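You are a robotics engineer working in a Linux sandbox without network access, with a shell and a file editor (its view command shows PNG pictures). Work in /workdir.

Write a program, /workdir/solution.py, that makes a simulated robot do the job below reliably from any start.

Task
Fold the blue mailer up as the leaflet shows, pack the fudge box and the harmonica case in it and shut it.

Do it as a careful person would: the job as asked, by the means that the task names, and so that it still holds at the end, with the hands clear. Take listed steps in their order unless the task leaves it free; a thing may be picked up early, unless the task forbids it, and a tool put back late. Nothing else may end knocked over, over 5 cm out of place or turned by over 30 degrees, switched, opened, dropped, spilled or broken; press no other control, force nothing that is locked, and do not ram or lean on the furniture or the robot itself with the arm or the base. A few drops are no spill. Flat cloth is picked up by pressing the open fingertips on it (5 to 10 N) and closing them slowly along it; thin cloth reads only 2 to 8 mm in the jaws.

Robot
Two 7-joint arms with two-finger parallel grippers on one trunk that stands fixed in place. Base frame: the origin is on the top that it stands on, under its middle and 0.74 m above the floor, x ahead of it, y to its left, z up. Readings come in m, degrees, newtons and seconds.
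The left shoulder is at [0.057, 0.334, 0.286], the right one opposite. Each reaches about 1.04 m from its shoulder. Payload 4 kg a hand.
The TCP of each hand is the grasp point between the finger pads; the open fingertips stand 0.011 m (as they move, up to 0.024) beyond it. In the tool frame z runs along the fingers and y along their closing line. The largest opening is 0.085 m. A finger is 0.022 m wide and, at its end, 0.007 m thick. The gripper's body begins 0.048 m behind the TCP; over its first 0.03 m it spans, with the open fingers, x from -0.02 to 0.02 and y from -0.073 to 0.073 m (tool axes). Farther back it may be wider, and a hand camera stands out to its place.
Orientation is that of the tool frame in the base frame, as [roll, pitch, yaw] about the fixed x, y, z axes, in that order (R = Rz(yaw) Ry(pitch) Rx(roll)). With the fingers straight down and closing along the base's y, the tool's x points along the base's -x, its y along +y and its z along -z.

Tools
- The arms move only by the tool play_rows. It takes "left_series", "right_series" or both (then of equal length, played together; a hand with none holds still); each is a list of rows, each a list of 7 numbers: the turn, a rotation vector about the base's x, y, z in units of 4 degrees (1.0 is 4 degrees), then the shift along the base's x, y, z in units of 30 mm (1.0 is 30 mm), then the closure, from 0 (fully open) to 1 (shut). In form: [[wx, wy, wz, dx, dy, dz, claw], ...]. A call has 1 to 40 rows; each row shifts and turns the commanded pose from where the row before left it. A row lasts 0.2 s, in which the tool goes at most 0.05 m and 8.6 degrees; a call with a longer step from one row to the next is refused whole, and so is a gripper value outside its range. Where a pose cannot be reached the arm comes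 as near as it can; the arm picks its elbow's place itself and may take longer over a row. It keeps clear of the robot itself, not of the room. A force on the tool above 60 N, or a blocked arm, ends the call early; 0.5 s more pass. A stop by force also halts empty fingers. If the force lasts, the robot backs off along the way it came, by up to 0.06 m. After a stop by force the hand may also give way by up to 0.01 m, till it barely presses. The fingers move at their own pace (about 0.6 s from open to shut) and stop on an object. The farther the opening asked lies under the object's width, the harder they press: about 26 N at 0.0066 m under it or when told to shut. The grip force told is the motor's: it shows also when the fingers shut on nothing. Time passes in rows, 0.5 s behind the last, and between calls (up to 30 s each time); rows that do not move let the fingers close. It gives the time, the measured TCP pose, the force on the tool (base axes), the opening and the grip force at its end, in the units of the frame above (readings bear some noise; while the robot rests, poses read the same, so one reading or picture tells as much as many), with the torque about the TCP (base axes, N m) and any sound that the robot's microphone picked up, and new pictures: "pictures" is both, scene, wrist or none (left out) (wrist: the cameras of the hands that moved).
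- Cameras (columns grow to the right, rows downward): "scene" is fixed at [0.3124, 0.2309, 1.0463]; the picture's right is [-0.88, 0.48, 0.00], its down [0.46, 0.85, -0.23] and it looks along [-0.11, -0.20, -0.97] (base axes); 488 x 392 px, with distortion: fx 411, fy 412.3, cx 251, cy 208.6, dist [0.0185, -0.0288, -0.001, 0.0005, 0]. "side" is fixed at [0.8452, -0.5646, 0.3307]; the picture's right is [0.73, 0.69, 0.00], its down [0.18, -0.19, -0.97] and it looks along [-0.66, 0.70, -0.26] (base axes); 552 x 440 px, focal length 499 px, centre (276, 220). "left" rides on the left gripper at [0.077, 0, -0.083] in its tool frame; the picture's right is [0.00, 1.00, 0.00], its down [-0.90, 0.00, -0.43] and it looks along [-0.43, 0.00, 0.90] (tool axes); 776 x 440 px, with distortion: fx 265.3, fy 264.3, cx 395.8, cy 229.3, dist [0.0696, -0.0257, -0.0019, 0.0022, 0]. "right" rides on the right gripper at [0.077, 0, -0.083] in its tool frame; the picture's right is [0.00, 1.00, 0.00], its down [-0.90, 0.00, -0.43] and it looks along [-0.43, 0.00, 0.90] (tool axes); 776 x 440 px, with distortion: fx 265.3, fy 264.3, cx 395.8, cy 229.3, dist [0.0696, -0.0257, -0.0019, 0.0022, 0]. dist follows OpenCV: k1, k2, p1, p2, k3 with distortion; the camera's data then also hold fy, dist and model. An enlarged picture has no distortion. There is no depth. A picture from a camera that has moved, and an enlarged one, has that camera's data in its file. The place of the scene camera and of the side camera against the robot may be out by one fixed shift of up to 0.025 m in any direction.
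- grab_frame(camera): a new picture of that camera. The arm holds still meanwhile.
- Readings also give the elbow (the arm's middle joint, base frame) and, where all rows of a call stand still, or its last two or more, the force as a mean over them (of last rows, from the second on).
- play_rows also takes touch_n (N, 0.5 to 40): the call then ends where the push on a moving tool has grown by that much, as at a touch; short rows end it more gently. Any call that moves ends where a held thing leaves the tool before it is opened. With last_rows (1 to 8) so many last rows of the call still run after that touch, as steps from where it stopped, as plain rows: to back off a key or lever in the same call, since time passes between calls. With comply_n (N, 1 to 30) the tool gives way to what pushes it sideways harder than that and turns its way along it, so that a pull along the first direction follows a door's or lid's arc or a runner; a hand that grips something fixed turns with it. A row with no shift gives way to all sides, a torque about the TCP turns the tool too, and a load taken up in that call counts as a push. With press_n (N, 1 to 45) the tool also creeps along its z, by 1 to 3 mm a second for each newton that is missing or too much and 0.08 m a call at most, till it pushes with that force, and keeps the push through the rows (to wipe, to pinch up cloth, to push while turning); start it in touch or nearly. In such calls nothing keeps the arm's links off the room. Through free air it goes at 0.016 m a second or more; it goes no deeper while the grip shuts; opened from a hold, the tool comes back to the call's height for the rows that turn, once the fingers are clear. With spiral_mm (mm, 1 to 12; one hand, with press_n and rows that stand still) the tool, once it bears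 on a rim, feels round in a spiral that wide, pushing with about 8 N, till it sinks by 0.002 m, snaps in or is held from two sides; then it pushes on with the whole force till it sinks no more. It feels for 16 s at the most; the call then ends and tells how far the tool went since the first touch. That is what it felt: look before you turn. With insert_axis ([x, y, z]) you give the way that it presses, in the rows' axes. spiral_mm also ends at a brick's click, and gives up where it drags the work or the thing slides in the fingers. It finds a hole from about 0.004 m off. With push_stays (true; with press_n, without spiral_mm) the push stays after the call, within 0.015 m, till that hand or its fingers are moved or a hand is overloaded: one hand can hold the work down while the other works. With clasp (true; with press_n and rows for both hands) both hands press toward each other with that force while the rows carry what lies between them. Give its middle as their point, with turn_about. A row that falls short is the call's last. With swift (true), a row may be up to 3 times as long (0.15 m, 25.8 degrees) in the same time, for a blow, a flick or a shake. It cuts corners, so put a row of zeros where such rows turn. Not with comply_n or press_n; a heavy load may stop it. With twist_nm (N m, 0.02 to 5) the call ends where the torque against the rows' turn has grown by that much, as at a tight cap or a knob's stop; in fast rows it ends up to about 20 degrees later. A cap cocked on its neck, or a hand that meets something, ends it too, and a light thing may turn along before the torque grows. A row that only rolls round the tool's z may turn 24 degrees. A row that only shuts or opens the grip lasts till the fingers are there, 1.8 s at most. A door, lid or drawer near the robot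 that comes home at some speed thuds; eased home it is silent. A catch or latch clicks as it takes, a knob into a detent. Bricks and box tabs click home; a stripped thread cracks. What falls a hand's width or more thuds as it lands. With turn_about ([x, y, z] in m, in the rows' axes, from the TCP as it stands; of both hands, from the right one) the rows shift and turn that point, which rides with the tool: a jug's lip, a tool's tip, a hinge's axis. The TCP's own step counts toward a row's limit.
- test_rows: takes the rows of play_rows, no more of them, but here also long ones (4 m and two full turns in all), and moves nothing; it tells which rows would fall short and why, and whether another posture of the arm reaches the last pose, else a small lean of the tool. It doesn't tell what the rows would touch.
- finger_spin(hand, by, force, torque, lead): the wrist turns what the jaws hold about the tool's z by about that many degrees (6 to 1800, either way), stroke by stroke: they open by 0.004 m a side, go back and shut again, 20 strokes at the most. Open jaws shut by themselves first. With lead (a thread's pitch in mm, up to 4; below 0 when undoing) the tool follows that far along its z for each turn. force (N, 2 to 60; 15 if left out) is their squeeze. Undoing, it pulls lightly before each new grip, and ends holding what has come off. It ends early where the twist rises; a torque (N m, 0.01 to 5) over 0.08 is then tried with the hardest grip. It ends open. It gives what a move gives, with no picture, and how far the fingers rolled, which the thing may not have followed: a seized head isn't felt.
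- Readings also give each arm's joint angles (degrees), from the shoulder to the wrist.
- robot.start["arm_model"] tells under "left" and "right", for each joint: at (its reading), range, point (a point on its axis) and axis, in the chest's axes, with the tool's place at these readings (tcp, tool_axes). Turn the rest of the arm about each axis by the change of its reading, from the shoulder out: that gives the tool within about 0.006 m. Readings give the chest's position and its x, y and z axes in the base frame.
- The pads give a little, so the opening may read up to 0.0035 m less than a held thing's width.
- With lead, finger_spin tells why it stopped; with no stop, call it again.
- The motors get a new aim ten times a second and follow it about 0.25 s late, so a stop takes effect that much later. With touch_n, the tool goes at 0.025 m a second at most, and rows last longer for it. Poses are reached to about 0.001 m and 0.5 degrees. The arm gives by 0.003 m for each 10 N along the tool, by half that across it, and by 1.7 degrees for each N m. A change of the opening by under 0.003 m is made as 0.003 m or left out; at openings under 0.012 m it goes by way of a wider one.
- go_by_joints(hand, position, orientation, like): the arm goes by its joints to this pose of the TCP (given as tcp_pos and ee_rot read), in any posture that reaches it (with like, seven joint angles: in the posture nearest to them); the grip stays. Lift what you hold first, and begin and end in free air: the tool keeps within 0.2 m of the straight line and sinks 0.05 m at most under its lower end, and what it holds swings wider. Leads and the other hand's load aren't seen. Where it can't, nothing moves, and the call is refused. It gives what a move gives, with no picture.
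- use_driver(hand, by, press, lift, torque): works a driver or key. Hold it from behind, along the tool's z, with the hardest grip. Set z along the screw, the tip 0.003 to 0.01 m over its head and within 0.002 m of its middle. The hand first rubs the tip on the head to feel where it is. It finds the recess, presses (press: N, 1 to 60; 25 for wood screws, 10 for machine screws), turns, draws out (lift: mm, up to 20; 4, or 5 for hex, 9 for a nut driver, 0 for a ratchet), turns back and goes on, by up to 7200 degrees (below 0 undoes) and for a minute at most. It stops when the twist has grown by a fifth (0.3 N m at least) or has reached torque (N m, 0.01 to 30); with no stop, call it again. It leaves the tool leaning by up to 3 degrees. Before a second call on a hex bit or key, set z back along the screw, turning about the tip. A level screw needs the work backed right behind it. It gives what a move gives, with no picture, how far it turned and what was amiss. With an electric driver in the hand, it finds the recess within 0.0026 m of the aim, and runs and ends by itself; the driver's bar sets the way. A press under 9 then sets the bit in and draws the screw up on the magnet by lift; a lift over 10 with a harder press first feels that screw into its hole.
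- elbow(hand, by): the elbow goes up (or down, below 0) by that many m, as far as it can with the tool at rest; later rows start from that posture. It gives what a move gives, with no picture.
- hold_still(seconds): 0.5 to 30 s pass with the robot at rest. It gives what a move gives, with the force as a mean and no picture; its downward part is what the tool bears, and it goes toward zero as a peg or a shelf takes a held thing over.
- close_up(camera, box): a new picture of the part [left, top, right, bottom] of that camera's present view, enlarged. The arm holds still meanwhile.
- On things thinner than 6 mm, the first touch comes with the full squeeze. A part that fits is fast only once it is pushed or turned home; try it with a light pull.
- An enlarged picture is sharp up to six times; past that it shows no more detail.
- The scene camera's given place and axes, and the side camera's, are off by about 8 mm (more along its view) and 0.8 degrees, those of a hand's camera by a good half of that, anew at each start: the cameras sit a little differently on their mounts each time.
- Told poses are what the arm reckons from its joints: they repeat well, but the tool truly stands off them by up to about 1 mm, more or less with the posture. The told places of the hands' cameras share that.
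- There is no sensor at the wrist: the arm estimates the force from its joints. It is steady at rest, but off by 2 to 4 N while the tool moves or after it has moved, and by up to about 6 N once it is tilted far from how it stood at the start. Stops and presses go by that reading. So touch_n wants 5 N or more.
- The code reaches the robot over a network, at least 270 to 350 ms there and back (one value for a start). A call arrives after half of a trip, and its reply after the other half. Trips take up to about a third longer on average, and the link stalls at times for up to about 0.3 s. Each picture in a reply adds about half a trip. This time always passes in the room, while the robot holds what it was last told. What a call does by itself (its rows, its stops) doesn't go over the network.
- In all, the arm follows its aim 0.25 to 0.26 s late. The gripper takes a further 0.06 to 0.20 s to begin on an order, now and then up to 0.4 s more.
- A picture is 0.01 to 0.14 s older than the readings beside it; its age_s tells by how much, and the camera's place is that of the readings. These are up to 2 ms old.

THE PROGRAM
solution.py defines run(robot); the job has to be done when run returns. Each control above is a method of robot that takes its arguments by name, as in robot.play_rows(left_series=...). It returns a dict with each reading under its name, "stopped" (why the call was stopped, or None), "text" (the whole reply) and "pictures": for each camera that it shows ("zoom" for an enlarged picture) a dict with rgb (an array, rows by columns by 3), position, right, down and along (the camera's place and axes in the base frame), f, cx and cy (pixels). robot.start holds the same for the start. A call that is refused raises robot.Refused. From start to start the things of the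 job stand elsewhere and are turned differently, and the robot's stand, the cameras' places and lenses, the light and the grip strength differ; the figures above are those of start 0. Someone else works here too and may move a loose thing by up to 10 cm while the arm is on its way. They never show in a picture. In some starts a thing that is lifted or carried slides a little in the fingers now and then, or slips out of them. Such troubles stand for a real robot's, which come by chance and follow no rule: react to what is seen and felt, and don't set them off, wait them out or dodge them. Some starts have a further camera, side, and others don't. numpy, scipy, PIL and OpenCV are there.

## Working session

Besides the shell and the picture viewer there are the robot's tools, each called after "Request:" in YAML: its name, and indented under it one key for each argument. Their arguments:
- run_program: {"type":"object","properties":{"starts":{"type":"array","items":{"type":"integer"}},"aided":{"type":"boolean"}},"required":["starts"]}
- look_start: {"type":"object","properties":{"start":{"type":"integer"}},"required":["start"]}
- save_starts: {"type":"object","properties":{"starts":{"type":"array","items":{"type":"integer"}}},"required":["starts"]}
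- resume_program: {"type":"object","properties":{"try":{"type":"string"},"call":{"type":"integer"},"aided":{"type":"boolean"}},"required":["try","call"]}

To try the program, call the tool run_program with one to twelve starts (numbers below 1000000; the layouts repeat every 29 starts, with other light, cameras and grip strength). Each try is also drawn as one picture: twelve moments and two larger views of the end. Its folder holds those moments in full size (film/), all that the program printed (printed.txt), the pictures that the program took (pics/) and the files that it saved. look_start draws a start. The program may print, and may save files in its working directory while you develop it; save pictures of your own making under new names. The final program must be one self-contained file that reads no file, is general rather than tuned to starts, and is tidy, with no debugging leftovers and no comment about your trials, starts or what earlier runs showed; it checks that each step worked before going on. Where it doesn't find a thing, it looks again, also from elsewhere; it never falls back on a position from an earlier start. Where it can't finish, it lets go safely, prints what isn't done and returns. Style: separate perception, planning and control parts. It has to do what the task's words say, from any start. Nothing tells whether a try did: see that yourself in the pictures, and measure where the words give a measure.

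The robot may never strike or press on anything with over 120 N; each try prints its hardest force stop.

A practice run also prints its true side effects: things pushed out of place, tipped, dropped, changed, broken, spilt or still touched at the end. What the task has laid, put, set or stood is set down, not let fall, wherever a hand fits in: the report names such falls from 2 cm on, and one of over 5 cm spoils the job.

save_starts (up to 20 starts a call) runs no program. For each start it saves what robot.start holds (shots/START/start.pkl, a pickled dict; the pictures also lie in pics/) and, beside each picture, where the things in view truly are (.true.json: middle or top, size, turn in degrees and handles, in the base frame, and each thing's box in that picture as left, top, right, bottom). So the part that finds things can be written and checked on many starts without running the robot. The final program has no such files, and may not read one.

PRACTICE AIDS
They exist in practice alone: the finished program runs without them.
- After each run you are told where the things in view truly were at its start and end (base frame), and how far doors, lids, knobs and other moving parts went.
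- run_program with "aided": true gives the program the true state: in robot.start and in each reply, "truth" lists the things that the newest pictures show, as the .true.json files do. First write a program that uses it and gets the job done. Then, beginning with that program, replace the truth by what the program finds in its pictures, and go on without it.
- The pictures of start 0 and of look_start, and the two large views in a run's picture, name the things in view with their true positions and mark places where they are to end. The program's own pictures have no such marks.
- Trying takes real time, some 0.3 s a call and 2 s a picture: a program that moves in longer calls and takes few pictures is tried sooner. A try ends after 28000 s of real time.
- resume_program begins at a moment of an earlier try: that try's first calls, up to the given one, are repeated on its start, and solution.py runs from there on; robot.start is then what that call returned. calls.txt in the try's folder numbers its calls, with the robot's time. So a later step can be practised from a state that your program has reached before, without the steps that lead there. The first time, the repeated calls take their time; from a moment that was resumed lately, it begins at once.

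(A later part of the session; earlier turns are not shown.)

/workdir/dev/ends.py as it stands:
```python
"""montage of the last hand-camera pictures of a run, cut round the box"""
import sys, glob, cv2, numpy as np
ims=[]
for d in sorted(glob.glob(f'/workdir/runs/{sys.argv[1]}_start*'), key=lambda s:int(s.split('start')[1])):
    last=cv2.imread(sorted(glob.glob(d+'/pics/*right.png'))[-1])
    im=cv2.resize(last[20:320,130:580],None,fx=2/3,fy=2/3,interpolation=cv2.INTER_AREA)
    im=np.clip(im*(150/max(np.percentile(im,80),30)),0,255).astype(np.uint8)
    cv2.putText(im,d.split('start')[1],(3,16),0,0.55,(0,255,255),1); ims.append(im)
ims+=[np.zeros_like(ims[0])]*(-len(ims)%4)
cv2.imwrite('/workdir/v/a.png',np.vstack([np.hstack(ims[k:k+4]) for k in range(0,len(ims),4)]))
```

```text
start 425: the program ran to its end; ended at 706 s after 200 calls; force stops 0; side effects: none; picture: runs/092_start425/film.png
truly, at the start (base frame, m): blue mailer middle [0.242, 0.064, 0.002], turned 95.0 degrees; fudge box middle [0.004, -0.212, 0.011], turned 74.0 degrees; blue mailer inside top [0.238, 0.063, 0.003], turned 95.0 degrees; harmonica case middle [0.236, 0.364, 0.011], turned 4.0 degrees; blue mailer left front ear middle [0.335, -0.038, 0.002], turned to -0.0 degrees (shut 90.0, open 0.0); blue mailer front wall middle [0.328, 0.071, 0.002], turned to 0.0 degrees (shut 90.0, open 0.0); blue mailer left outer wall middle [0.252, -0.057, 0.002], turned to -0.0 degrees (shut 90.0, open 0.0); blue mailer left wall top middle [0.255, -0.093, 0.002], turned to 0.0 degrees (shut 90.0, open 0.0); blue mailer right front ear middle [0.318, 0.179, 0.002], turned to -0.0 degrees (shut 90.0, open 0.0); blue mailer left inner wall middle [0.257, -0.128, 0.002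], turned to 0.0 degrees (shut 90.0, open 0.0); blue mailer left back ear middle [0.166, -0.052, 0.002], turned to 0.0 degrees (shut 90.0, open 0.0); blue mailer right outer wall middle [0.232, 0.184, 0.002], turned to -0.0 degrees (shut 90.0, open 0.0); blue mailer back wall middle [0.155, 0.057, 0.002], turned to -0.0 degrees (shut 90.0, open 0.0); blue mailer right wall top middle [0.229, 0.22, 0.002], turned to 0.0 degrees (shut 90.0, open 0.0); blue mailer right back ear middle [0.148, 0.165, 0.002], turned to 0.0 degrees (shut 90.0, open 0.0); blue mailer right inner wall middle [0.226, 0.255, 0.002], turned to 0.0 degrees (shut 90.0, open 0.0)
truly, at the end (base frame, m): blue mailer middle [0.267, 0.005, 0.002], turned 89.0 degrees; fudge box middle [0.271, 0.006, 0.014], turned 89.0 degrees; blue mailer inside top [0.263, 0.005, 0.003], turned 89.0 degrees; harmonica case middle [0.265, 0.003, 0.035], turned -91.0 degrees; blue mailer right wall top middle [0.269, 0.09, 0.066], turned to 91.9 degrees (shut 90.0, open 0.0); blue mailer left wall top middle [0.265, -0.08, 0.067], turned to 89.4 degrees (shut 90.0, open 0.0); blue mailer right front ear middle [0.3, 0.089, 0.033], turned to 89.5 degrees (shut 90.0, open 0.0); blue mailer left front ear middle [0.296, -0.081, 0.033], turned to 89.5 degrees (shut 90.0, open 0.0); blue mailer right outer wall middle [0.269, 0.093, 0.034], turned to 89.6 degrees (shut 90.0, open 0.0); blue mailer left outer wall middle [0.265, -0.084, 0.034], turned to 89.6 degrees (shut 90.0, open 0.0); blue mailer right lid wing middle [0.268, 0.078, 0.041], turned to 99.9 degrees (shut 90.0, open 0.0); blue mailer left lid wing middle [0.264, -0.068, 0.041], turned to 100.0 degrees (shut 90.0, open 0.0); blue mailer right inner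 wall middle [0.269, 0.086, 0.034], turned to 87.5 degrees (shut 90.0, open 0.0); blue mailer left inner wall middle [0.266, -0.077, 0.035], turned to 90.0 degrees (shut 90.0, open 0.0); blue mailer right back ear middle [0.24, 0.091, 0.032], turned to 89.5 degrees (shut 90.0, open 0.0); blue mailer left back ear middle [0.236, -0.08, 0.032], turned to 89.5 degrees (shut 90.0, open 0.0)
truly, parts that move: blue mailer left front ear turns from 90 (shut) to 0 (open) degrees: -0 at the start, -16.4 to 120.4 on the way, 89.5 at the end; blue mailer front wall turns from 90 (shut) to 0 (open) degrees: 0 at the start, -7.1 to 143 on the way, 89.2 at the end; blue mailer left outer wall turns from 90 (shut) to 0 (open) degrees: -0 at the start, -0.2 to 90.5 on the way, 89.6 at the end; blue mailer left wall top turns from 90 (shut) to 0 (open) degrees: 0 at the start, -0.5 to 92.5 on the way, 89.4 at the end; blue mailer right front ear turns from 90 (shut) to 0 (open) degrees: -0 at the start, -16.4 to 122.4 on the way, 89.5 at the end; blue mailer left inner wall turns from 90 (shut) to 0 (open) degrees: 0 at the start, 0 to 138.9 on the way, 90 at the end; blue mailer left back ear turns from 90 (shut) to 0 (open) degrees: 0 at the start, -16.4 to 131.2 on the way, 89.5 at the end; blue mailer right outer wall turns from 90 (shut) to 0 (open) degrees: -0 at the start, -0.2 to 90.4 on the way, 89.6 at the end

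start 426: the program ran to its end; ended at 675 s after 192 calls; force stops 0; side effects: none; picture: runs/092_start426/film.png
truly, at the start (base frame, m): blue mailer middle [0.24, -0.023, 0.002], turned 116.0 degrees; fudge box middle [0.219, -0.389, 0.011], turned 14.0 degrees; blue mailer inside top [0.237, -0.024, 0.003], turned 116.0 degrees; harmonica case middle [0.191, 0.364, 0.011], turned 167.0 degrees; blue mailer front wall middle [0.318, 0.015, 0.002], turned to 0.0 degrees (shut 90.0, open 0.0); blue mailer right front ear middle [0.269, 0.112, 0.002], turned to -0.0 degrees (shut 90.0, open 0.0); blue mailer left inner wall middle [0.324, -0.195, 0.002], turned to 0.0 degrees (shut 90.0, open 0.0); blue mailer left wall top middle [0.309, -0.164, 0.002], turned to 0.0 degrees (shut 90.0, open 0.0); blue mailer left front ear middle [0.364, -0.083, 0.002], turned to -0.0 degrees (shut 90.0, open 0.0); blue mailer left outer wall middle [0.293, -0.131, 0.002], turned to -0.0 degrees (shut 90.0, open 0.0); blue mailer right outer wall middle [0.187, 0.086, 0.002], turned to -0.0 degrees (shut 90.0, open 0.0); blue mailer right wall top middle [0.172, 0.118, 0.002], turned to 0.0 degrees (shut 90.0, open 0.0); blue mailer right inner wall middle [0.156, 0.15, 0.002], turned to 0.0 degrees (shut 90.0, open 0.0); blue mailer left back ear middle [0.211, -0.158, 0.002], turned to 0.0 degrees (shut 90.0, open 0.0); blue mailer right back ear middle [0.116, 0.038, 0.002], turned to 0.0 degrees (shut 90.0, open 0.0); blue mailer back wall middle [0.162, -0.06, 0.002], turned to -0.0 degrees (shut 90.0, open 0.0)
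truly, at the end (base frame, m): blue mailer middle [0.262, 0.005, 0.002], turned 90.0 degrees; fudge box middle [0.266, 0.003, 0.014], turned 90.0 degrees; blue mailer inside top [0.258, 0.005, 0.003], turned 90.0 degrees; harmonica case middle [0.258, 0.001, 0.035], turned 90.0 degrees; blue mailer right wall top middle [0.262, 0.09, 0.066], turned to 91.7 degrees (shut 90.0, open 0.0); blue mailer left wall top middle [0.262, -0.08, 0.067], turned to 86.6 degrees (shut 90.0, open 0.0); blue mailer right front ear middle [0.292, 0.09, 0.033], turned to 89.5 degrees (shut 90.0, open 0.0); blue mailer left front ear middle [0.293, -0.08, 0.033], turned to 89.5 degrees (shut 90.0, open 0.0); blue mailer right outer wall middle [0.262, 0.094, 0.034], turned to 89.6 degrees (shut 90.0, open 0.0); blue mailer left outer wall middle [0.262, -0.083, 0.034], turned to 89.6 degrees (shut 90.0, open 0.0); blue mailer right lid wing middle [0.261, 0.078, 0.041], turned to 99.9 degrees (shut 90.0, open 0.0); blue mailer left lid wing middle [0.261, -0.068, 0.041], turned to 99.9 degrees (shut 90.0, open 0.0); blue mailer left inner wall middle [0.262, -0.076, 0.035], turned to 92.8 degrees (shut 90.0, open 0.0); blue mailer right inner wall middle [0.262, 0.087, 0.034], turned to 87.7 degrees (shut 90.0, open 0.0); blue mailer right back ear middle [0.232, 0.09, 0.032], turned to 89.5 degrees (shut 90.0, open 0.0); blue mailer left back ear middle [0.233, -0.08, 0.032], turned to 89.5 degrees (shut 90.0, open 0.0)
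truly, parts that move: blue mailer front wall turns from 90 (shut) to 0 (open) degrees: 0 at the start, -6.2 to 143.7 on the way, 89.3 at the end; blue mailer right front ear turns from 90 (shut) to 0 (open) degrees: -0 at the start, -18.2 to 121.9 on the way, 89.5 at the end; blue mailer left inner wall turns from 90 (shut) to 0 (open) degrees: 0 at the start, 0 to 139.2 on the way, 92.8 at the end; blue mailer left wall top turns from 90 (shut) to 0 (open) degrees: 0 at the start, -0.4 to 90.5 on the way, 86.6 at the end; blue mailer left front ear turns from 90 (shut) to 0 (open) degrees: -0 at the start, -18.2 to 119.9 on the way, 89.5 at the end; blue mailer left outer wall turns from 90 (shut) to 0 (open) degrees: -0 at the start, -0 to 90.4 on the way, 89.6 at the end; blue mailer right outer wall turns from 90 (shut) to 0 (open) degrees: -0 at the start, -0.1 to 90.4 on the way, 89.6 at the end; blue mailer right wall top turns from 90 (shut) to 0 (open) degrees: 0 at the start, 0 to 94.8 on the way, 91.7 at the end

start 428: the program ran to its end; ended at 704 s after 207 calls; force stops 0; side effects: none; picture: runs/092_start428/film.png
truly, at the start (base frame, m): blue mailer middle [0.262, -0.09, 0.002], turned 105.0 degrees; fudge box middle [0.247, -0.449, 0.011], turned 115.0 degrees; blue mailer inside top [0.258, -0.091, 0.003], turned 105.0 degrees; harmonica case middle [0.114, 0.152, 0.011], turned -84.0 degrees; blue mailer front wall middle [0.345, -0.068, 0.002], turned to 0.0 degrees (shut 90.0, open 0.0); blue mailer right front ear middle [0.316, 0.037, 0.002], turned to -0.0 degrees (shut 90.0, open 0.0); blue mailer left front ear middle [0.372, -0.174, 0.002], turned to -0.0 degrees (shut 90.0, open 0.0); blue mailer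 right outer wall middle [0.231, 0.027, 0.002], turned to -0.0 degrees (shut 90.0, open 0.0); blue mailer right wall top middle [0.222, 0.061, 0.002], turned to 0.0 degrees (shut 90.0, open 0.0); peg middle [0.326, -0.69, 0.008], turned 178.0 degrees; blue mailer left outer wall middle [0.293, -0.207, 0.002], turned to -0.0 degrees (shut 90.0, open 0.0); blue mailer right inner wall middle [0.213, 0.095, 0.002], turned to 0.0 degrees (shut 90.0, open 0.0); blue mailer back wall middle [0.178, -0.113, 0.002], turned to -0.0 degrees (shut 90.0, open 0.0); blue mailer left wall top middle [0.302, -0.242, 0.002], turned to 0.0 degrees (shut 90.0, open 0.0); blue mailer right back ear middle [0.152, -0.007, 0.002], turned to 0.0 degrees (shut 90.0, open 0.0); blue mailer left inner wall middle [0.311, -0.276, 0.002], turned to 0.0 degrees (shut 90.0, open 0.0)
truly, at the end (base frame, m): blue mailer middle [0.262, 0.007, 0.002], turned 89.0 degrees; fudge box middle [0.266, 0.009, 0.014], turned -88.0 degrees; blue mailer inside top [0.258, 0.007, 0.003], turned 89.0 degrees; harmonica case middle [0.263, 0.01, 0.035], turned 89.0 degrees; blue mailer left wall top middle [0.261, -0.078, 0.067], turned to 87.4 degrees (shut 90.0, open 0.0); blue mailer right wall top middle [0.263, 0.092, 0.066], turned to 91.4 degrees (shut 90.0, open 0.0); blue mailer left front ear middle [0.292, -0.078, 0.033], turned to 89.5 degrees (shut 90.0, open 0.0); blue mailer right front ear middle [0.294, 0.092, 0.033], turned to 89.5 degrees (shut 90.0, open 0.0); blue mailer left outer wall middle [0.261, -0.081, 0.034], turned to 89.6 degrees (shut 90.0, open 0.0); blue mailer left lid wing middle [0.26, -0.066, 0.041], turned to 99.9 degrees (shut 90.0, open 0.0); blue mailer left inner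 wall middle [0.261, -0.074, 0.035], turned to 91.9 degrees (shut 90.0, open 0.0); blue mailer right outer wall middle [0.263, 0.096, 0.034], turned to 89.6 degrees (shut 90.0, open 0.0); blue mailer right lid wing middle [0.262, 0.08, 0.041], turned to 99.8 degrees (shut 90.0, open 0.0); blue mailer right inner wall middle [0.263, 0.089, 0.034], turned to 87.9 degrees (shut 90.0, open 0.0); blue mailer left back ear middle [0.232, -0.078, 0.032], turned to 89.5 degrees (shut 90.0, open 0.0); blue mailer right back ear middle [0.234, 0.093, 0.032], turned to 89.5 degrees (shut 90.0, open 0.0)
truly, parts that move: blue mailer front wall turns from 90 (shut) to 0 (open) degrees: 0 at the start, -7.1 to 143.5 on the way, 89.2 at the end; blue mailer right front ear turns from 90 (shut) to 0 (open) degrees: -0 at the start, -17.9 to 118.2 on the way, 89.5 at the end; blue mailer left front ear turns from 90 (shut) to 0 (open) degrees: -0 at the start, -17.9 to 119.2 on the way, 89.5 at the end; blue mailer right outer wall turns from 90 (shut) to 0 (open) degrees: -0 at the start, -0 to 90.4 on the way, 89.6 at the end; blue mailer right wall top turns from 90 (shut) to 0 (open) degrees: 0 at the start, 0 to 94.8 on the way, 91.4 at the end; blue mailer left outer wall turns from 90 (shut) to 0 (open) degrees: -0 at the start, -0.3 to 90.4 on the way, 89.6 at the end; blue mailer right inner wall turns from 90 (shut) to 0 (open) degrees: 0 at the start, 0 to 139.2 on the way, 87.9 at the end; blue mailer back wall turns from 90 (shut) to 0 (open) degrees: -0 at the start, -0.1 to 143.7 on the way, 91.1 at the end

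start 429: the program ran to its end; ended at 716 s after 213 calls; force stops 0; side effects: none; picture: runs/092_start429/film.png
truly, at the start (base frame, m): blue mailer middle [0.239, 0.071, 0.002], turned 63.0 degrees; fudge box middle [0.18, -0.206, 0.011], turned 165.0 degrees; blue mailer inside top [0.235, 0.072, 0.003], turned 63.0 degrees; harmonica case middle [0.285, 0.414, 0.011], turned 97.0 degrees; blue mailer front wall middle [0.315, 0.031, 0.002], turned to 0.0 degrees (shut 90.0, open 0.0); blue mailer left front ear middle [0.265, -0.065, 0.002], turned to -0.0 degrees (shut 90.0, open 0.0); blue mailer right front ear middle [0.364, 0.129, 0.002], turned to -0.0 degrees (shut 90.0, open 0.0); blue mailer right inner wall middle [0.326, 0.241, 0.002], turned to 0.0 degrees (shut 90.0, open 0.0); blue mailer left outer wall middle [0.183, -0.037, 0.002], turned to -0.0 degrees (shut 90.0, open 0.0); blue mailer right outer wall middle [0.294, 0.178, 0.002], turned to -0.0 degrees (shut 90.0, open 0.0); blue mailer right wall top middle [0.31, 0.21, 0.002], turned to 0.0 degrees (shut 90.0, open 0.0); blue mailer left wall top middle [0.167, -0.069, 0.002], turned to 0.0 degrees (shut 90.0, open 0.0); blue mailer back wall middle [0.161, 0.11, 0.002], turned to -0.0 degrees (shut 90.0, open 0.0); blue mailer left inner wall middle [0.151, -0.1, 0.002], turned to 0.0 degrees (shut 90.0, open 0.0); blue mailer left back ear middle [0.113, 0.013, 0.002], turned to 0.0 degrees (shut 90.0, open 0.0); blue mailer right back ear middle [0.212, 0.206, 0.002], turned to 0.0 degrees (shut 90.0, open 0.0)
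truly, at the end (base frame, m): blue mailer middle [0.271, 0.006, 0.002], turned 88.0 degrees; fudge box middle [0.273, 0.007, 0.014], turned -92.0 degrees; blue mailer inside top [0.267, 0.006, 0.003], turned 88.0 degrees; harmonica case middle [0.272, 0.009, 0.035], turned -92.0 degrees; blue mailer left wall top middle [0.268, -0.079, 0.067], turned to 87.3 degrees (shut 90.0, open 0.0); blue mailer right wall top middle [0.273, 0.091, 0.067], turned to 90.3 degrees (shut 90.0, open 0.0); blue mailer left front ear middle [0.299, -0.08, 0.033], turned to 89.5 degrees (shut 90.0, open 0.0); blue mailer right front ear middle [0.304, 0.09, 0.033], turned to 89.5 degrees (shut 90.0, open 0.0); blue mailer left outer wall middle [0.268, -0.082, 0.034], turned to 89.6 degrees (shut 90.0, open 0.0); blue mailer right outer wall middle [0.273, 0.095, 0.034], turned to 89.6 degrees (shut 90.0, open 0.0); blue mailer left lid wing middle [0.267, -0.067, 0.042], turned to 99.9 degrees (shut 90.0, open 0.0); blue mailer left inner wall middle [0.268, -0.075, 0.035], turned to 92.0 degrees (shut 90.0, open 0.0); blue mailer right lid wing middle [0.272, 0.079, 0.041], turned to 99.8 degrees (shut 90.0, open 0.0); blue mailer right inner wall middle [0.273, 0.087, 0.035], turned to 89.0 degrees (shut 90.0, open 0.0); blue mailer left back ear middle [0.239, -0.078, 0.032], turned to 89.5 degrees (shut 90.0, open 0.0); blue mailer right back ear middle [0.244, 0.092, 0.032], turned to 89.5 degrees (shut 90.0, open 0.0)
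truly, parts that move: blue mailer front wall turns from 90 (shut) to 0 (open) degrees: 0 at the start, -6.5 to 142.2 on the way, 89.2 at the end; blue mailer left front ear turns from 90 (shut) to 0 (open) degrees: -0 at the start, -14.1 to 121.2 on the way, 89.5 at the end; blue mailer right front ear turns from 90 (shut) to 0 (open) degrees: -0 at the start, -14.1 to 125.7 on the way, 89.5 at the end; blue mailer right inner wall turns from 90 (shut) to 0 (open) degrees: 0 at the start, 0 to 138.9 on the way, 89 at the end; blue mailer left outer wall turns from 90 (shut) to 0 (open) degrees: -0 at the start, -0.1 to 90.4 on the way, 89.6 at the end; blue mailer right outer wall turns from 90 (shut) to 0 (open) degrees: -0 at the start, -0.1 to 90.4 on the way, 89.6 at the end; blue mailer right wall top turns from 90 (shut) to 0 (open) degrees: 0 at the start, 0 to 93 on the way, 90.3 at the end; blue mailer left wall top turns from 90 (shut) to 0 (open) degrees: 0 at the start, -0.5 to 90.8 on the way, 87.3 at the end

start 430: the program ran to its end; ended at 737 s after 213 calls; force stops 0; side effects: none; picture: runs/092_start430/film.png
truly, at the start (base frame, m): blue mailer middle [0.218, -0.027, 0.002], turned 125.0 degrees; fudge box middle [0.258, -0.375, 0.011], turned -7.0 degrees; blue mailer inside top [0.215, -0.029, 0.003], turned 125.0 degrees; harmonica case middle [0.317, 0.238, 0.011], turned -92.0 degrees; blue mailer left inner wall middle [0.327, -0.185, 0.002], turned to 0.0 degrees (shut 90.0, open 0.0); blue mailer left front ear middle [0.35, -0.068, 0.002], turned to -0.0 degrees (shut 90.0, open 0.0); blue mailer front wall middle [0.289, 0.022, 0.002], turned to 0.0 degrees (shut 90.0, open 0.0); blue mailer left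 wall top middle [0.307, -0.156, 0.002], turned to 0.0 degrees (shut 90.0, open 0.0); blue mailer left outer wall middle [0.287, -0.127, 0.002], turned to -0.0 degrees (shut 90.0, open 0.0); blue mailer right front ear middle [0.227, 0.111, 0.002], turned to -0.0 degrees (shut 90.0, open 0.0); blue mailer left back ear middle [0.21, -0.165, 0.002], turned to 0.0 degrees (shut 90.0, open 0.0)
truly, at the end (base frame, m): blue mailer middle [0.268, 0.006, 0.002], turned 88.0 degrees; fudge box middle [0.27, 0.004, 0.014], turned 88.0 degrees; blue mailer inside top [0.264, 0.006, 0.003], turned 88.0 degrees; harmonica case middle [0.267, 0.005, 0.035], turned 87.0 degrees; blue mailer left wall top middle [0.265, -0.08, 0.067], turned to 85.8 degrees (shut 90.0, open 0.0); blue mailer right wall top middle [0.271, 0.091, 0.066], turned to 92.3 degrees (shut 90.0, open 0.0); blue mailer left front ear middle [0.295, -0.081, 0.033], turned to 89.5 degrees (shut 90.0, open 0.0); blue mailer right front ear middle [0.302, 0.089, 0.033], turned to 89.5 degrees (shut 90.0, open 0.0); blue mailer left outer wall middle [0.265, -0.083, 0.034], turned to 89.6 degrees (shut 90.0, open 0.0); blue mailer right outer wall middle [0.271, 0.094, 0.034], turned to 89.6 degrees (shut 90.0, open 0.0); blue mailer left inner wall middle [0.265, -0.076, 0.035], turned to 93.5 degrees (shut 90.0, open 0.0); blue mailer left lid wing middle [0.264, -0.067, 0.041], turned to 100.1 degrees (shut 90.0, open 0.0); blue mailer right lid wing middle [0.269, 0.078, 0.041], turned to 100.0 degrees (shut 90.0, open 0.0); blue mailer right inner wall middle [0.271, 0.087, 0.034], turned to 87.0 degrees (shut 90.0, open 0.0); blue mailer left back ear middle [0.235, -0.078, 0.032], turned to 89.5 degrees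 (shut 90.0, open 0.0); blue mailer right back ear middle [0.242, 0.092, 0.032], turned to 89.5 degrees (shut 90.0, open 0.0)
truly, parts that move: blue mailer left inner wall turns from 90 (shut) to 0 (open) degrees: 0 at the start, 0 to 139 on the way, 93.5 at the end; blue mailer left front ear turns from 90 (shut) to 0 (open) degrees: -0 at the start, -14.2 to 120.3 on the way, 89.5 at the end; blue mailer front wall turns from 90 (shut) to 0 (open) degrees: 0 at the start, -6.8 to 142.3 on the way, 89.2 at the end; blue mailer left wall top turns from 90 (shut) to 0 (open) degrees: 0 at the start, -0.4 to 89.5 on the way, 85.8 at the end; blue mailer left outer wall turns from 90 (shut) to 0 (open) degrees: -0 at the start, -0 to 90.4 on the way, 89.6 at the end; blue mailer right front ear turns from 90 (shut) to 0 (open) degrees: -0 at the start, -14.2 to 126.1 on the way, 89.5 at the end; blue mailer left back ear turns from 90 (shut) to 0 (open) degrees: 0 at the start, -16.5 to 133.1 on the way, 89.5 at the end; blue mailer right outer wall turns from 90 (shut) to 0 (open) degrees: -0 at the start, -0.1 to 90.4 on the way, 89.6 at the end

start 431: the program ran to its end; ended at 709 s after 202 calls; force stops 0; side effects: none; picture: runs/092_start431/film.png
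truly, at the start (base frame, m): blue mailer middle [0.21, -0.049, 0.002], turned 82.0 degrees; fudge box middle [0.206, -0.41, 0.011], turned -134.0 degrees; blue mailer inside top [0.206, -0.049, 0.003], turned 82.0 degrees; harmonica case middle [0.08, 0.219, 0.011], turned 40.0 degrees; peg middle [0.276, -0.64, 0.008], turned 178.0 degrees; peg middle [0.281, -0.7, 0.008], turned -175.0 degrees; blue mailer right front ear middle [0.31, 0.046, 0.002], turned to -0.0 degrees (shut 90.0, open 0.0); blue mailer front wall middle [0.295, -0.062, 0.002], turned to 0.0 degrees (shut 90.0, open 0.0); peg middle [0.276, -0.77, 0.008], turned 168.0 degrees; blue mailer left front ear middle [0.279, -0.169, 0.002], turned to -0.0 degrees (shut 90.0, open 0.0); blue mailer right outer wall middle [0.228, 0.07, 0.002], turned to -0.0 degrees (shut 90.0, open 0.0)
truly, at the end (base frame, m): blue mailer middle [0.269, 0.009, 0.002], turned 89.0 degrees; fudge box middle [0.272, 0.009, 0.014], turned -90.0 degrees; blue mailer inside top [0.265, 0.009, 0.003], turned 89.0 degrees; harmonica case middle [0.269, 0.011, 0.035], turned -90.0 degrees; blue mailer left wall top middle [0.268, -0.077, 0.067], turned to 90.2 degrees (shut 90.0, open 0.0); blue mailer right wall top middle [0.27, 0.094, 0.066], turned to 91.3 degrees (shut 90.0, open 0.0); blue mailer left front ear middle [0.299, -0.077, 0.033], turned to 89.5 degrees (shut 90.0, open 0.0); blue mailer right front ear middle [0.301, 0.093, 0.033], turned to 89.5 degrees (shut 90.0, open 0.0); blue mailer left outer wall middle [0.268, -0.08, 0.034], turned to 89.6 degrees (shut 90.0, open 0.0); blue mailer left lid wing middle [0.267, -0.064, 0.041], turned to 99.8 degrees (shut 90.0, open 0.0); blue mailer left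 inner wall middle [0.268, -0.073, 0.035], turned to 89.2 degrees (shut 90.0, open 0.0); blue mailer right outer wall middle [0.27, 0.097, 0.034], turned to 89.6 degrees (shut 90.0, open 0.0); blue mailer right lid wing middle [0.268, 0.082, 0.041], turned to 99.9 degrees (shut 90.0, open 0.0); blue mailer right inner wall middle [0.27, 0.09, 0.034], turned to 88.0 degrees (shut 90.0, open 0.0); blue mailer left back ear middle [0.239, -0.076, 0.032], turned to 89.5 degrees (shut 90.0, open 0.0); blue mailer right back ear middle [0.24, 0.094, 0.032], turned to 89.5 degrees (shut 90.0, open 0.0)
truly, parts that move: blue mailer right front ear turns from 90 (shut) to 0 (open) degrees: -0 at the start, -15.1 to 120.6 on the way, 89.5 at the end; blue mailer front wall turns from 90 (shut) to 0 (open) degrees: 0 at the start, -6.5 to 142.7 on the way, 89.3 at the end; blue mailer left front ear turns from 90 (shut) to 0 (open) degrees: -0 at the start, -15.1 to 122.5 on the way, 89.5 at the end; blue mailer right outer wall turns from 90 (shut) to 0 (open) degrees: -0 at the start, -0.1 to 90.4 on the way, 89.6 at the end; blue mailer right inner wall turns from 90 (shut) to 0 (open) degrees: 0 at the start, 0 to 137.3 on the way, 88 at the end; blue mailer right wall top turns from 90 (shut) to 0 (open) degrees: 0 at the start, 0 to 94.5 on the way, 91.3 at the end; blue mailer right back ear turns from 90 (shut) to 0 (open) degrees: 0 at the start, -14 to 133.4 on the way, 89.5 at the end; blue mailer right lid wing turns from 90 (shut) to 0 (open) degrees: 0 at the start, -0.1 to 172 on the way, 99.9 at the end

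start 432: the program ran to its end; ended at 788 s after 232 calls; force stops 0; side effects: none; picture: runs/092_start432/film.png
truly, at the start (base frame, m): blue mailer middle [0.213, -0.065, 0.002], turned 96.0 degrees; fudge box middle [0.195, -0.4, 0.011], turned 70.0 degrees; blue mailer inside top [0.209, -0.066, 0.003], turned 96.0 degrees; harmonica case middle [0.257, 0.363, 0.011], turned -174.0 degrees; peg middle [0.276, -0.64, 0.008], turned 178.0 degrees; peg middle [0.281, -0.7, 0.008], turned -175.0 degrees; folded teal t-shirt middle [0.083, -0.655, 0.031], turned 91.0 degrees; blue mailer right front ear middle [0.287, 0.051, 0.002], turned to -0.0 degrees (shut 90.0, open 0.0); peg middle [0.276, -0.77, 0.008], turned 168.0 degrees; folded blue t-shirt middle [0.08, -0.659, 0.01], turned 89.0 degrees; blue mailer front wall middle [0.299, -0.057, 0.002], turned to 0.0 degrees (shut 90.0, open 0.0); blue mailer right outer wall middle [0.201, 0.055, 0.002], turned to -0.0 degrees (shut 90.0, open 0.0); blue mailer right wall top middle [0.198, 0.091, 0.002], turned to 0.0 degrees (shut 90.0, open 0.0); blue mailer right inner wall middle [0.194, 0.126, 0.002], turned to 0.0 degrees (shut 90.0, open 0.0); blue mailer left front ear middle [0.309, -0.165, 0.002], turned to -0.0 degrees (shut 90.0, open 0.0)
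truly, at the end (base frame, m): blue mailer middle [0.262, 0.006, 0.002], turned 88.0 degrees; fudge box middle [0.264, 0.005, 0.014], turned -92.0 degrees; blue mailer inside top [0.258, 0.006, 0.003], turned 88.0 degrees; harmonica case middle [0.262, 0.005, 0.035], turned 88.0 degrees; blue mailer left wall top middle [0.259, -0.079, 0.067], turned to 88.2 degrees (shut 90.0, open 0.0); blue mailer right wall top middle [0.265, 0.091, 0.066], turned to 91.8 degrees (shut 90.0, open 0.0); blue mailer left front ear middle [0.29, -0.08, 0.033], turned to 89.5 degrees (shut 90.0, open 0.0); blue mailer right front ear middle [0.295, 0.09, 0.033], turned to 89.5 degrees (shut 90.0, open 0.0); blue mailer left outer wall middle [0.259, -0.083, 0.034], turned to 89.6 degrees (shut 90.0, open 0.0); blue mailer right outer wall middle [0.265, 0.094, 0.034], turned to 89.6 degrees (shut 90.0, open 0.0); blue mailer left lid wing middle [0.258, -0.067, 0.041], turned to 99.9 degrees (shut 90.0, open 0.0); blue mailer left inner wall middle [0.259, -0.075, 0.035], turned to 91.2 degrees (shut 90.0, open 0.0); blue mailer right lid wing middle [0.263, 0.079, 0.041], turned to 99.8 degrees (shut 90.0, open 0.0); blue mailer right inner wall middle [0.265, 0.087, 0.034], turned to 87.6 degrees (shut 90.0, open 0.0); blue mailer left back ear middle [0.23, -0.078, 0.032], turned to 89.5 degrees (shut 90.0, open 0.0); blue mailer right back ear middle [0.235, 0.092, 0.032], turned to 89.5 degrees (shut 90.0, open 0.0)
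truly, parts that move: blue mailer right front ear turns from 90 (shut) to 0 (open) degrees: -0 at the start, -17.2 to 119.7 on the way, 89.5 at the end; blue mailer front wall turns from 90 (shut) to 0 (open) degrees: 0 at the start, -6.8 to 143.5 on the way, 89.2 at the end; blue mailer right outer wall turns from 90 (shut) to 0 (open) degrees: -0 at the start, -0.1 to 90.4 on the way, 89.6 at the end; blue mailer right wall top turns from 90 (shut) to 0 (open) degrees: 0 at the start, 0 to 94.8 on the way, 91.8 at the end; blue mailer right inner wall turns from 90 (shut) to 0 (open) degrees: 0 at the start, -0.1 to 139.7 on the way, 87.6 at the end; blue mailer left front ear turns from 90 (shut) to 0 (open) degrees: -0 at the start, -17.2 to 121 on the way, 89.5 at the end; blue mailer right back ear turns from 90 (shut) to 0 (open) degrees: 0 at the start, -16.4 to 134 on the way, 89.5 at the end; blue mailer back wall turns from 90 (shut) to 0 (open) degrees: -0 at the start, -0.1 to 143.8 on the way, 91.1 at the end
Trouble in laying the blank ready: the fingers met the fudge box

start 433: the program ran to its end; ended at 766 s after 230 calls; force stops 0; side effects: none; picture: runs/092_start433/film.png
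truly, at the start (base frame, m): blue mailer middle [0.239, 0.013, 0.002], turned 128.0 degrees; fudge box middle [0.271, -0.32, 0.011], turned 84.0 degrees; blue mailer inside top [0.235, 0.01, 0.003], turned 128.0 degrees; harmonica case middle [0.277, 0.397, 0.011], turned 91.0 degrees; blue mailer left inner wall middle [0.356, -0.14, 0.002], turned to 0.0 degrees (shut 90.0, open 0.0); blue mailer left wall top middle [0.334, -0.112, 0.002], turned to 0.0 degrees (shut 90.0, open 0.0); blue mailer left front ear middle [0.372, -0.022, 0.002], turned to -0.0 degrees (shut 90.0, open 0.0); blue mailer left outer wall middle [0.312, -0.083, 0.002], turned to -0.0 degrees (shut 90.0, open 0.0); blue mailer left back ear middle [0.237, -0.125, 0.002], turned to 0.0 degrees (shut 90.0, open 0.0); blue mailer front wall middle [0.307, 0.065, 0.002], turned to 0.0 degrees (shut 90.0, open 0.0); blue mailer right front ear middle [0.24, 0.151, 0.002], turned to -0.0 degrees (shut 90.0, open 0.0); blue mailer back wall middle [0.17, -0.04, 0.002], turned to -0.0 degrees (shut 90.0, open 0.0); blue mailer left lid wing middle [0.164, -0.172, 0.002], turned to 0.0 degrees (shut 90.0, open 0.0)
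truly, at the end (base frame, m): blue mailer middle [0.266, 0.008, 0.002], turned 89.0 degrees; fudge box middle [0.27, 0.008, 0.014], turned 89.0 degrees; blue mailer inside top [0.262, 0.008, 0.003], turned 89.0 degrees; harmonica case middle [0.267, 0.01, 0.035], turned -92.0 degrees; blue mailer left wall top middle [0.264, -0.077, 0.067], turned to 89.7 degrees (shut 90.0, open 0.0); blue mailer right wall top middle [0.268, 0.094, 0.066], turned to 91.7 degrees (shut 90.0, open 0.0); blue mailer left front ear middle [0.295, -0.077, 0.033], turned to 89.5 degrees (shut 90.0, open 0.0); blue mailer right front ear middle [0.299, 0.093, 0.033], turned to 89.5 degrees (shut 90.0, open 0.0); blue mailer left outer wall middle [0.264, -0.08, 0.034], turned to 89.6 degrees (shut 90.0, open 0.0); blue mailer right outer wall middle [0.268, 0.097, 0.034], turned to 89.6 degrees (shut 90.0, open 0.0); blue mailer left lid wing middle [0.263, -0.065, 0.042], turned to 99.9 degrees (shut 90.0, open 0.0); blue mailer right lid wing middle [0.267, 0.081, 0.042], turned to 99.9 degrees (shut 90.0, open 0.0); blue mailer left inner wall middle [0.264, -0.073, 0.035], turned to 89.7 degrees (shut 90.0, open 0.0); blue mailer right inner wall middle [0.268, 0.09, 0.034], turned to 87.6 degrees (shut 90.0, open 0.0); blue mailer left back ear middle [0.235, -0.076, 0.032], turned to 89.5 degrees (shut 90.0, open 0.0); blue mailer right back ear middle [0.239, 0.094, 0.032], turned to 89.5 degrees (shut 90.0, open 0.0)
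truly, parts that move: blue mailer left inner wall turns from 90 (shut) to 0 (open) degrees: 0 at the start, -0.1 to 139.1 on the way, 89.7 at the end; blue mailer left wall top turns from 90 (shut) to 0 (open) degrees: 0 at the start, -0.4 to 92.8 on the way, 89.7 at the end; blue mailer left front ear turns from 90 (shut) to 0 (open) degrees: -0 at the start, -14.3 to 121 on the way, 89.5 at the end; blue mailer left outer wall turns from 90 (shut) to 0 (open) degrees: -0 at the start, -0.2 to 90.4 on the way, 89.6 at the end; blue mailer left back ear turns from 90 (shut) to 0 (open) degrees: 0 at the start, -16.2 to 132.8 on the way, 89.5 at the end; blue mailer front wall turns from 90 (shut) to 0 (open) degrees: 0 at the start, -6.4 to 142.3 on the way, 89.3 at the end; blue mailer right front ear turns from 90 (shut) to 0 (open) degrees: -0 at the start, -14.3 to 121.3 on the way, 89.5 at the end; blue mailer back wall turns from 90 (shut) to 0 (open) degrees: -0 at the start, -0.1 to 143.7 on the way, 91 at the end
Trouble in packing the fudge box: the fingers met the fudge box

start 485: the program ran to its end; ended at 819 s after 246 calls; force stops 0; side effects: none; picture: runs/092_start485/film.png
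truly, at the start (base frame, m): blue mailer middle [0.109, 0.151, 0.002], turned 88.0 degrees; fudge box middle [0.102, -0.195, 0.011], turned 158.0 degrees; blue mailer inside top [0.105, 0.151, 0.003], turned 88.0 degrees; harmonica case middle [0.004, 0.445, 0.011], turned -157.0 degrees; blue mailer left front ear middle [0.191, 0.039, 0.002], turned to -0.0 degrees (shut 90.0, open 0.0); blue mailer front wall middle [0.195, 0.148, 0.002], turned to 0.0 degrees (shut 90.0, open 0.0); blue mailer left outer wall middle [0.105, 0.03, 0.002], turned to -0.0 degrees (shut 90.0, open 0.0); blue mailer left wall top middle [0.104, -0.006, 0.002], turned to 0.0 degrees (shut 90.0, open 0.0); blue mailer left inner wall middle [0.103, -0.041, 0.002], turned to 0.0 degrees (shut 90.0, open 0.0); blue mailer right front ear middle [0.197, 0.257, 0.002], turned to -0.0 degrees (shut 90.0, open 0.0)
truly, at the end (base frame, m): blue mailer middle [0.162, 0.005, 0.002], turned 90.0 degrees; fudge box middle [0.167, 0.006, 0.014], turned -92.0 degrees; blue mailer inside top [0.158, 0.005, 0.003], turned 90.0 degrees; harmonica case middle [0.163, 0.007, 0.035], turned 90.0 degrees; blue mailer left wall top middle [0.162, -0.08, 0.067], turned to 89.3 degrees (shut 90.0, open 0.0); blue mailer right wall top middle [0.162, 0.09, 0.067], turned to 89.6 degrees (shut 90.0, open 0.0); blue mailer left front ear middle [0.192, -0.08, 0.033], turned to 89.5 degrees (shut 90.0, open 0.0); blue mailer right front ear middle [0.192, 0.09, 0.033], turned to 89.5 degrees (shut 90.0, open 0.0); blue mailer left outer wall middle [0.162, -0.084, 0.034], turned to 89.6 degrees (shut 90.0, open 0.0); blue mailer left lid wing middle [0.16, -0.068, 0.041], turned to 99.8 degrees (shut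 90.0, open 0.0); blue mailer left inner wall middle [0.162, -0.077, 0.035], turned to 90.0 degrees (shut 90.0, open 0.0); blue mailer right outer wall middle [0.162, 0.093, 0.034], turned to 89.6 degrees (shut 90.0, open 0.0); blue mailer right lid wing middle [0.16, 0.078, 0.041], turned to 99.8 degrees (shut 90.0, open 0.0); blue mailer right inner wall middle [0.162, 0.086, 0.035], turned to 89.7 degrees (shut 90.0, open 0.0); blue mailer left back ear middle [0.132, -0.08, 0.032], turned to 89.5 degrees (shut 90.0, open 0.0); blue mailer right back ear middle [0.132, 0.09, 0.032], turned to 89.5 degrees (shut 90.0, open 0.0)
truly, parts that move: blue mailer left front ear turns from 90 (shut) to 0 (open) degrees: -0 at the start, -20.4 to 130.6 on the way, 89.5 at the end; blue mailer front wall turns from 90 (shut) to 0 (open) degrees: 0 at the start, -6.4 to 144.5 on the way, 89.3 at the end; blue mailer left outer wall turns from 90 (shut) to 0 (open) degrees: -0 at the start, -0.2 to 90.4 on the way, 89.6 at the end; blue mailer left wall top turns from 90 (shut) to 0 (open) degrees: 0 at the start, -0.7 to 92.9 on the way, 89.3 at the end; blue mailer left inner wall turns from 90 (shut) to 0 (open) degrees: 0 at the start, 0 to 138.6 on the way, 90 at the end; blue mailer right front ear turns from 90 (shut) to 0 (open) degrees: -0 at the start, -20.4 to 134.7 on the way, 89.5 at the end; blue mailer right outer wall turns from 90 (shut) to 0 (open) degrees: -0 at the start, -0.2 to 90.5 on the way, 89.6 at the end; blue mailer right wall top turns from 90 (shut) to 0 (open) degrees: 0 at the start, 0 to 92.8 on the way, 89.6 at the end
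```

```bash
cd /workdir && python3 dev/ends.py 092 && for s in 422 423 424 432 433; do echo == $s; cat runs/092_start$s/printed.txt; done; ls runs/092_start422; ls runs/092_start422/pics | wc -l; head -5 runs/092_start422/calls.txt
```

```text
== 422
Trouble in packing the fudge box: the fudge box is not between the fingers
== 423
Trouble in laying the blank ready: the harmonica case is not between the fingers
== 424
Trouble in laying the blank ready: the fudge box is not between the fingers
== 432
Trouble in laying the blank ready: the fingers met the fudge box
== 433
Trouble in packing the fudge box: the fingers met the fudge box
calls.txt
film
film.png
pics
printed.txt
solution.py
138
1 9.6 s go_by_joints
2 16.2 s go_by_joints
3 19.2 s play_rows
4 19.6 s grab_frame
5 20.1 s grab_frame
```

View /workdir/v/a.png

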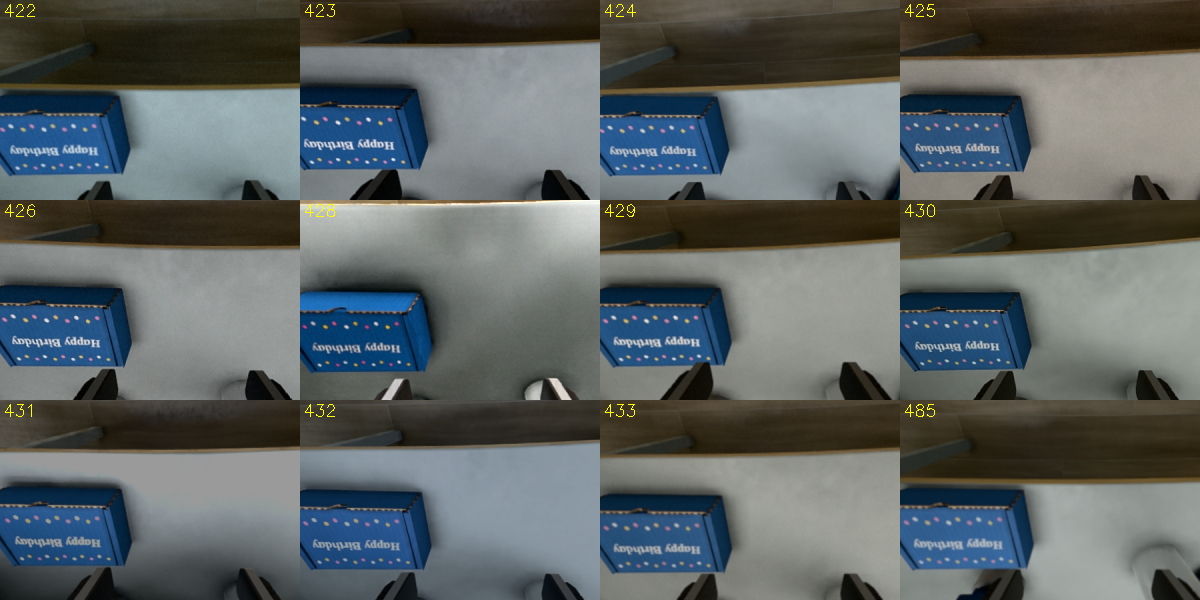

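```bash
cd /workdir && ls runs/092_start423/pics | head -40 | tr '\n' ' '; echo; sed -n 12,45p runs/092_start423/calls.txt | tr '\n' ';'; echo; cat runs/092_start423/pics/$(ls runs/092_start423/pics | grep json | sed -n 8p) | head -40 | tr -d ' \n'; sed -n 1,60p dev/off.py
```

```text
000_left.json 000_left.png 000_right.json 000_right.png 000_scene.json 000_scene.png 000_side.json 000_side.png 006_left.json 006_left.png 007_right.json 007_right.png 010_left.json 010_left.png 011_right.json 011_right.png 013_left.json 013_left.png 014_right.json 014_right.png 022_right.json 022_right.png 036_left.json 036_left.png 037_right.json 037_right.png 042_left.json 042_left.png 043_right.json 043_right.png 046_left.json 046_left.png 047_right.json 047_right.png 050_left.json 050_left.png 051_right.json 051_right.png 058_right.json 058_right.png 
12 50.1 s play_rows;13 53.2 s play_rows;14 53.6 s test_rows;15 57.4 s play_rows;16 57.8 s grab_frame;17 59.7 s play_rows;18 61.8 s play_rows;19 63.8 s play_rows;20 65.5 s play_rows;21 65.8 s test_rows;22 71.6 s play_rows;23 73.2 s play_rows;24 73.5 s test_rows;25 78.2 s play_rows;26 79.9 s play_rows;27 80.3 s grab_frame;28 80.8 s grab_frame;29 86.7 s go_by_joints;30 88.0 s go_by_joints;31 91.0 s play_rows;32 91.4 s grab_frame;33 92.0 s grab_frame;34 95.4 s play_rows;35 95.7 s grab_frame;36 96.3 s grab_frame;37 99.5 s play_rows;38 99.9 s grab_frame;39 100.4 s grab_frame;40 121.2 s play_rows;41 124.2 s play_rows;42 124.5 s test_rows;43 127.6 s play_rows;44 127.9 s grab_frame;45 129.8 s play_rows;
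{"position":[0.3624,-0.1394,0.4196],"right":[0.0017,-1.0,0.0019],"down":[-0.8134,-0.0002,0.5817],"along":[-0.5817,-0.0026,-0.8134],"f":265.3,"cx":395.8,"cy":229.3,"fy":264.3,"dist":[0.0696,-0.0257,-0.0019,0.0022,0],"model":"radial","age_s":0.026}"""Offline views of a try's saved pictures."""
import sys, json, glob, os, importlib.util
import numpy as np
from PIL import Image
sys.path.insert(0, "/workdir"); from montage import montage
os.system('cd /workdir; cat src/[a-e]*.py > /tmp/cur.py')
sys.path.insert(0, '/tmp'); import cur; from cur import *
np.set_printoptions(precision=3, suppress=True, linewidth=200)
fmt = lambda p: 'None' if p is None else f'({p[0] * 1000:.1f},{p[1] * 1000:.1f},{p[2]:.1f})'
CAM = np.array([[0, 1, 0], [-0.903, 0, -0.43], [-0.43, 0, 0.903]])
def load(run, name):
    j = json.load(open(f'/workdir/runs/{run}/pics/{name}.json')); j['rgb'] = np.array(Image.open(f'/workdir/runs/{run}/pics/{name}.png').convert('RGB')); return j
def tool(pic, opening=0.085):
    A = np.array([pic['right'], pic['down'], pic['along']]); axes = A.T @ CAM; u, _, v = np.linalg.svd(axes); axes = u @ v
    return Pose(np.array(pic['position']) - axes @ vec(0.077, 0, -0.083), axes, opening)
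def view(run, name, mounts, other=None, opening=0.085):
    pic = load(run, name); cam = name.split('_')[1]; balls, hidden = [STAND], []
    poses = {cam: tool(pic, opening)}
    if other is not None: poses[OTHER[cam]] = tool(load(run, other)) if isinstance(other, str) else other
    for hand, pose in poses.items():
        elbow = pose.elbow(hand); balls += [rod(SHOULDER[hand], elbow, 0.05), rod(elbow, pose.wrist(), 0.05)]
        if hand == cam: hidden += pose.fingers()
        else: balls.append(pose.balls() + vec(0, 0, 0, 0.005))
    hidden += [b[:3] + BALL * b[3] for b in np.vstack(balls)]
    return View(cam, pic, mounts[cam], hidden)
def names(run): return sorted(os.path.basename(f)[:-4] for f in glob.glob(f'/workdir/runs/{run}/pics/*.png') if not os.path.basename(f).startswith('000'))
def calibrate(run, six, mounts=None):
    mounts = mounts or {c: np.zeros(7) for c in HANDS}
    vs = [view(run, n, mounts, six[k ^ 1]) for k, n in enumerate(six)]
    sights = [(v, flat_edges(HALF_BLANK)) for v in vs]
    rough, _ = fit_place(sights, search_blank(vs), 0.02); p, share = fit_place(sights, rough, 0.016, True)
    return mounts, p, share
import pickle, cv2
def pview(f):
    d = pickle.load(open(f, 'rb')); pic = dict(d['pic']); pic['rgb'] = cv2.imdecode(np.frombuffer(pic['rgb'], np.uint8), 1)
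    v = View(d['cam'], pic, np.pad(d['mount'], (0, 7 - len(d['mount'])))); m = np.unpackbits(d['mask'])[:v.rgb[..., 0].size].reshape(v.rgb.shape[:2]) > 0
    v.rgb[m] = np.nan; return v, d
def tplace(d, name='blue mailer'):
    m = d['truth'][name]; return vec(m['centre'][0], m['centre'][1], m['yaw'])
```

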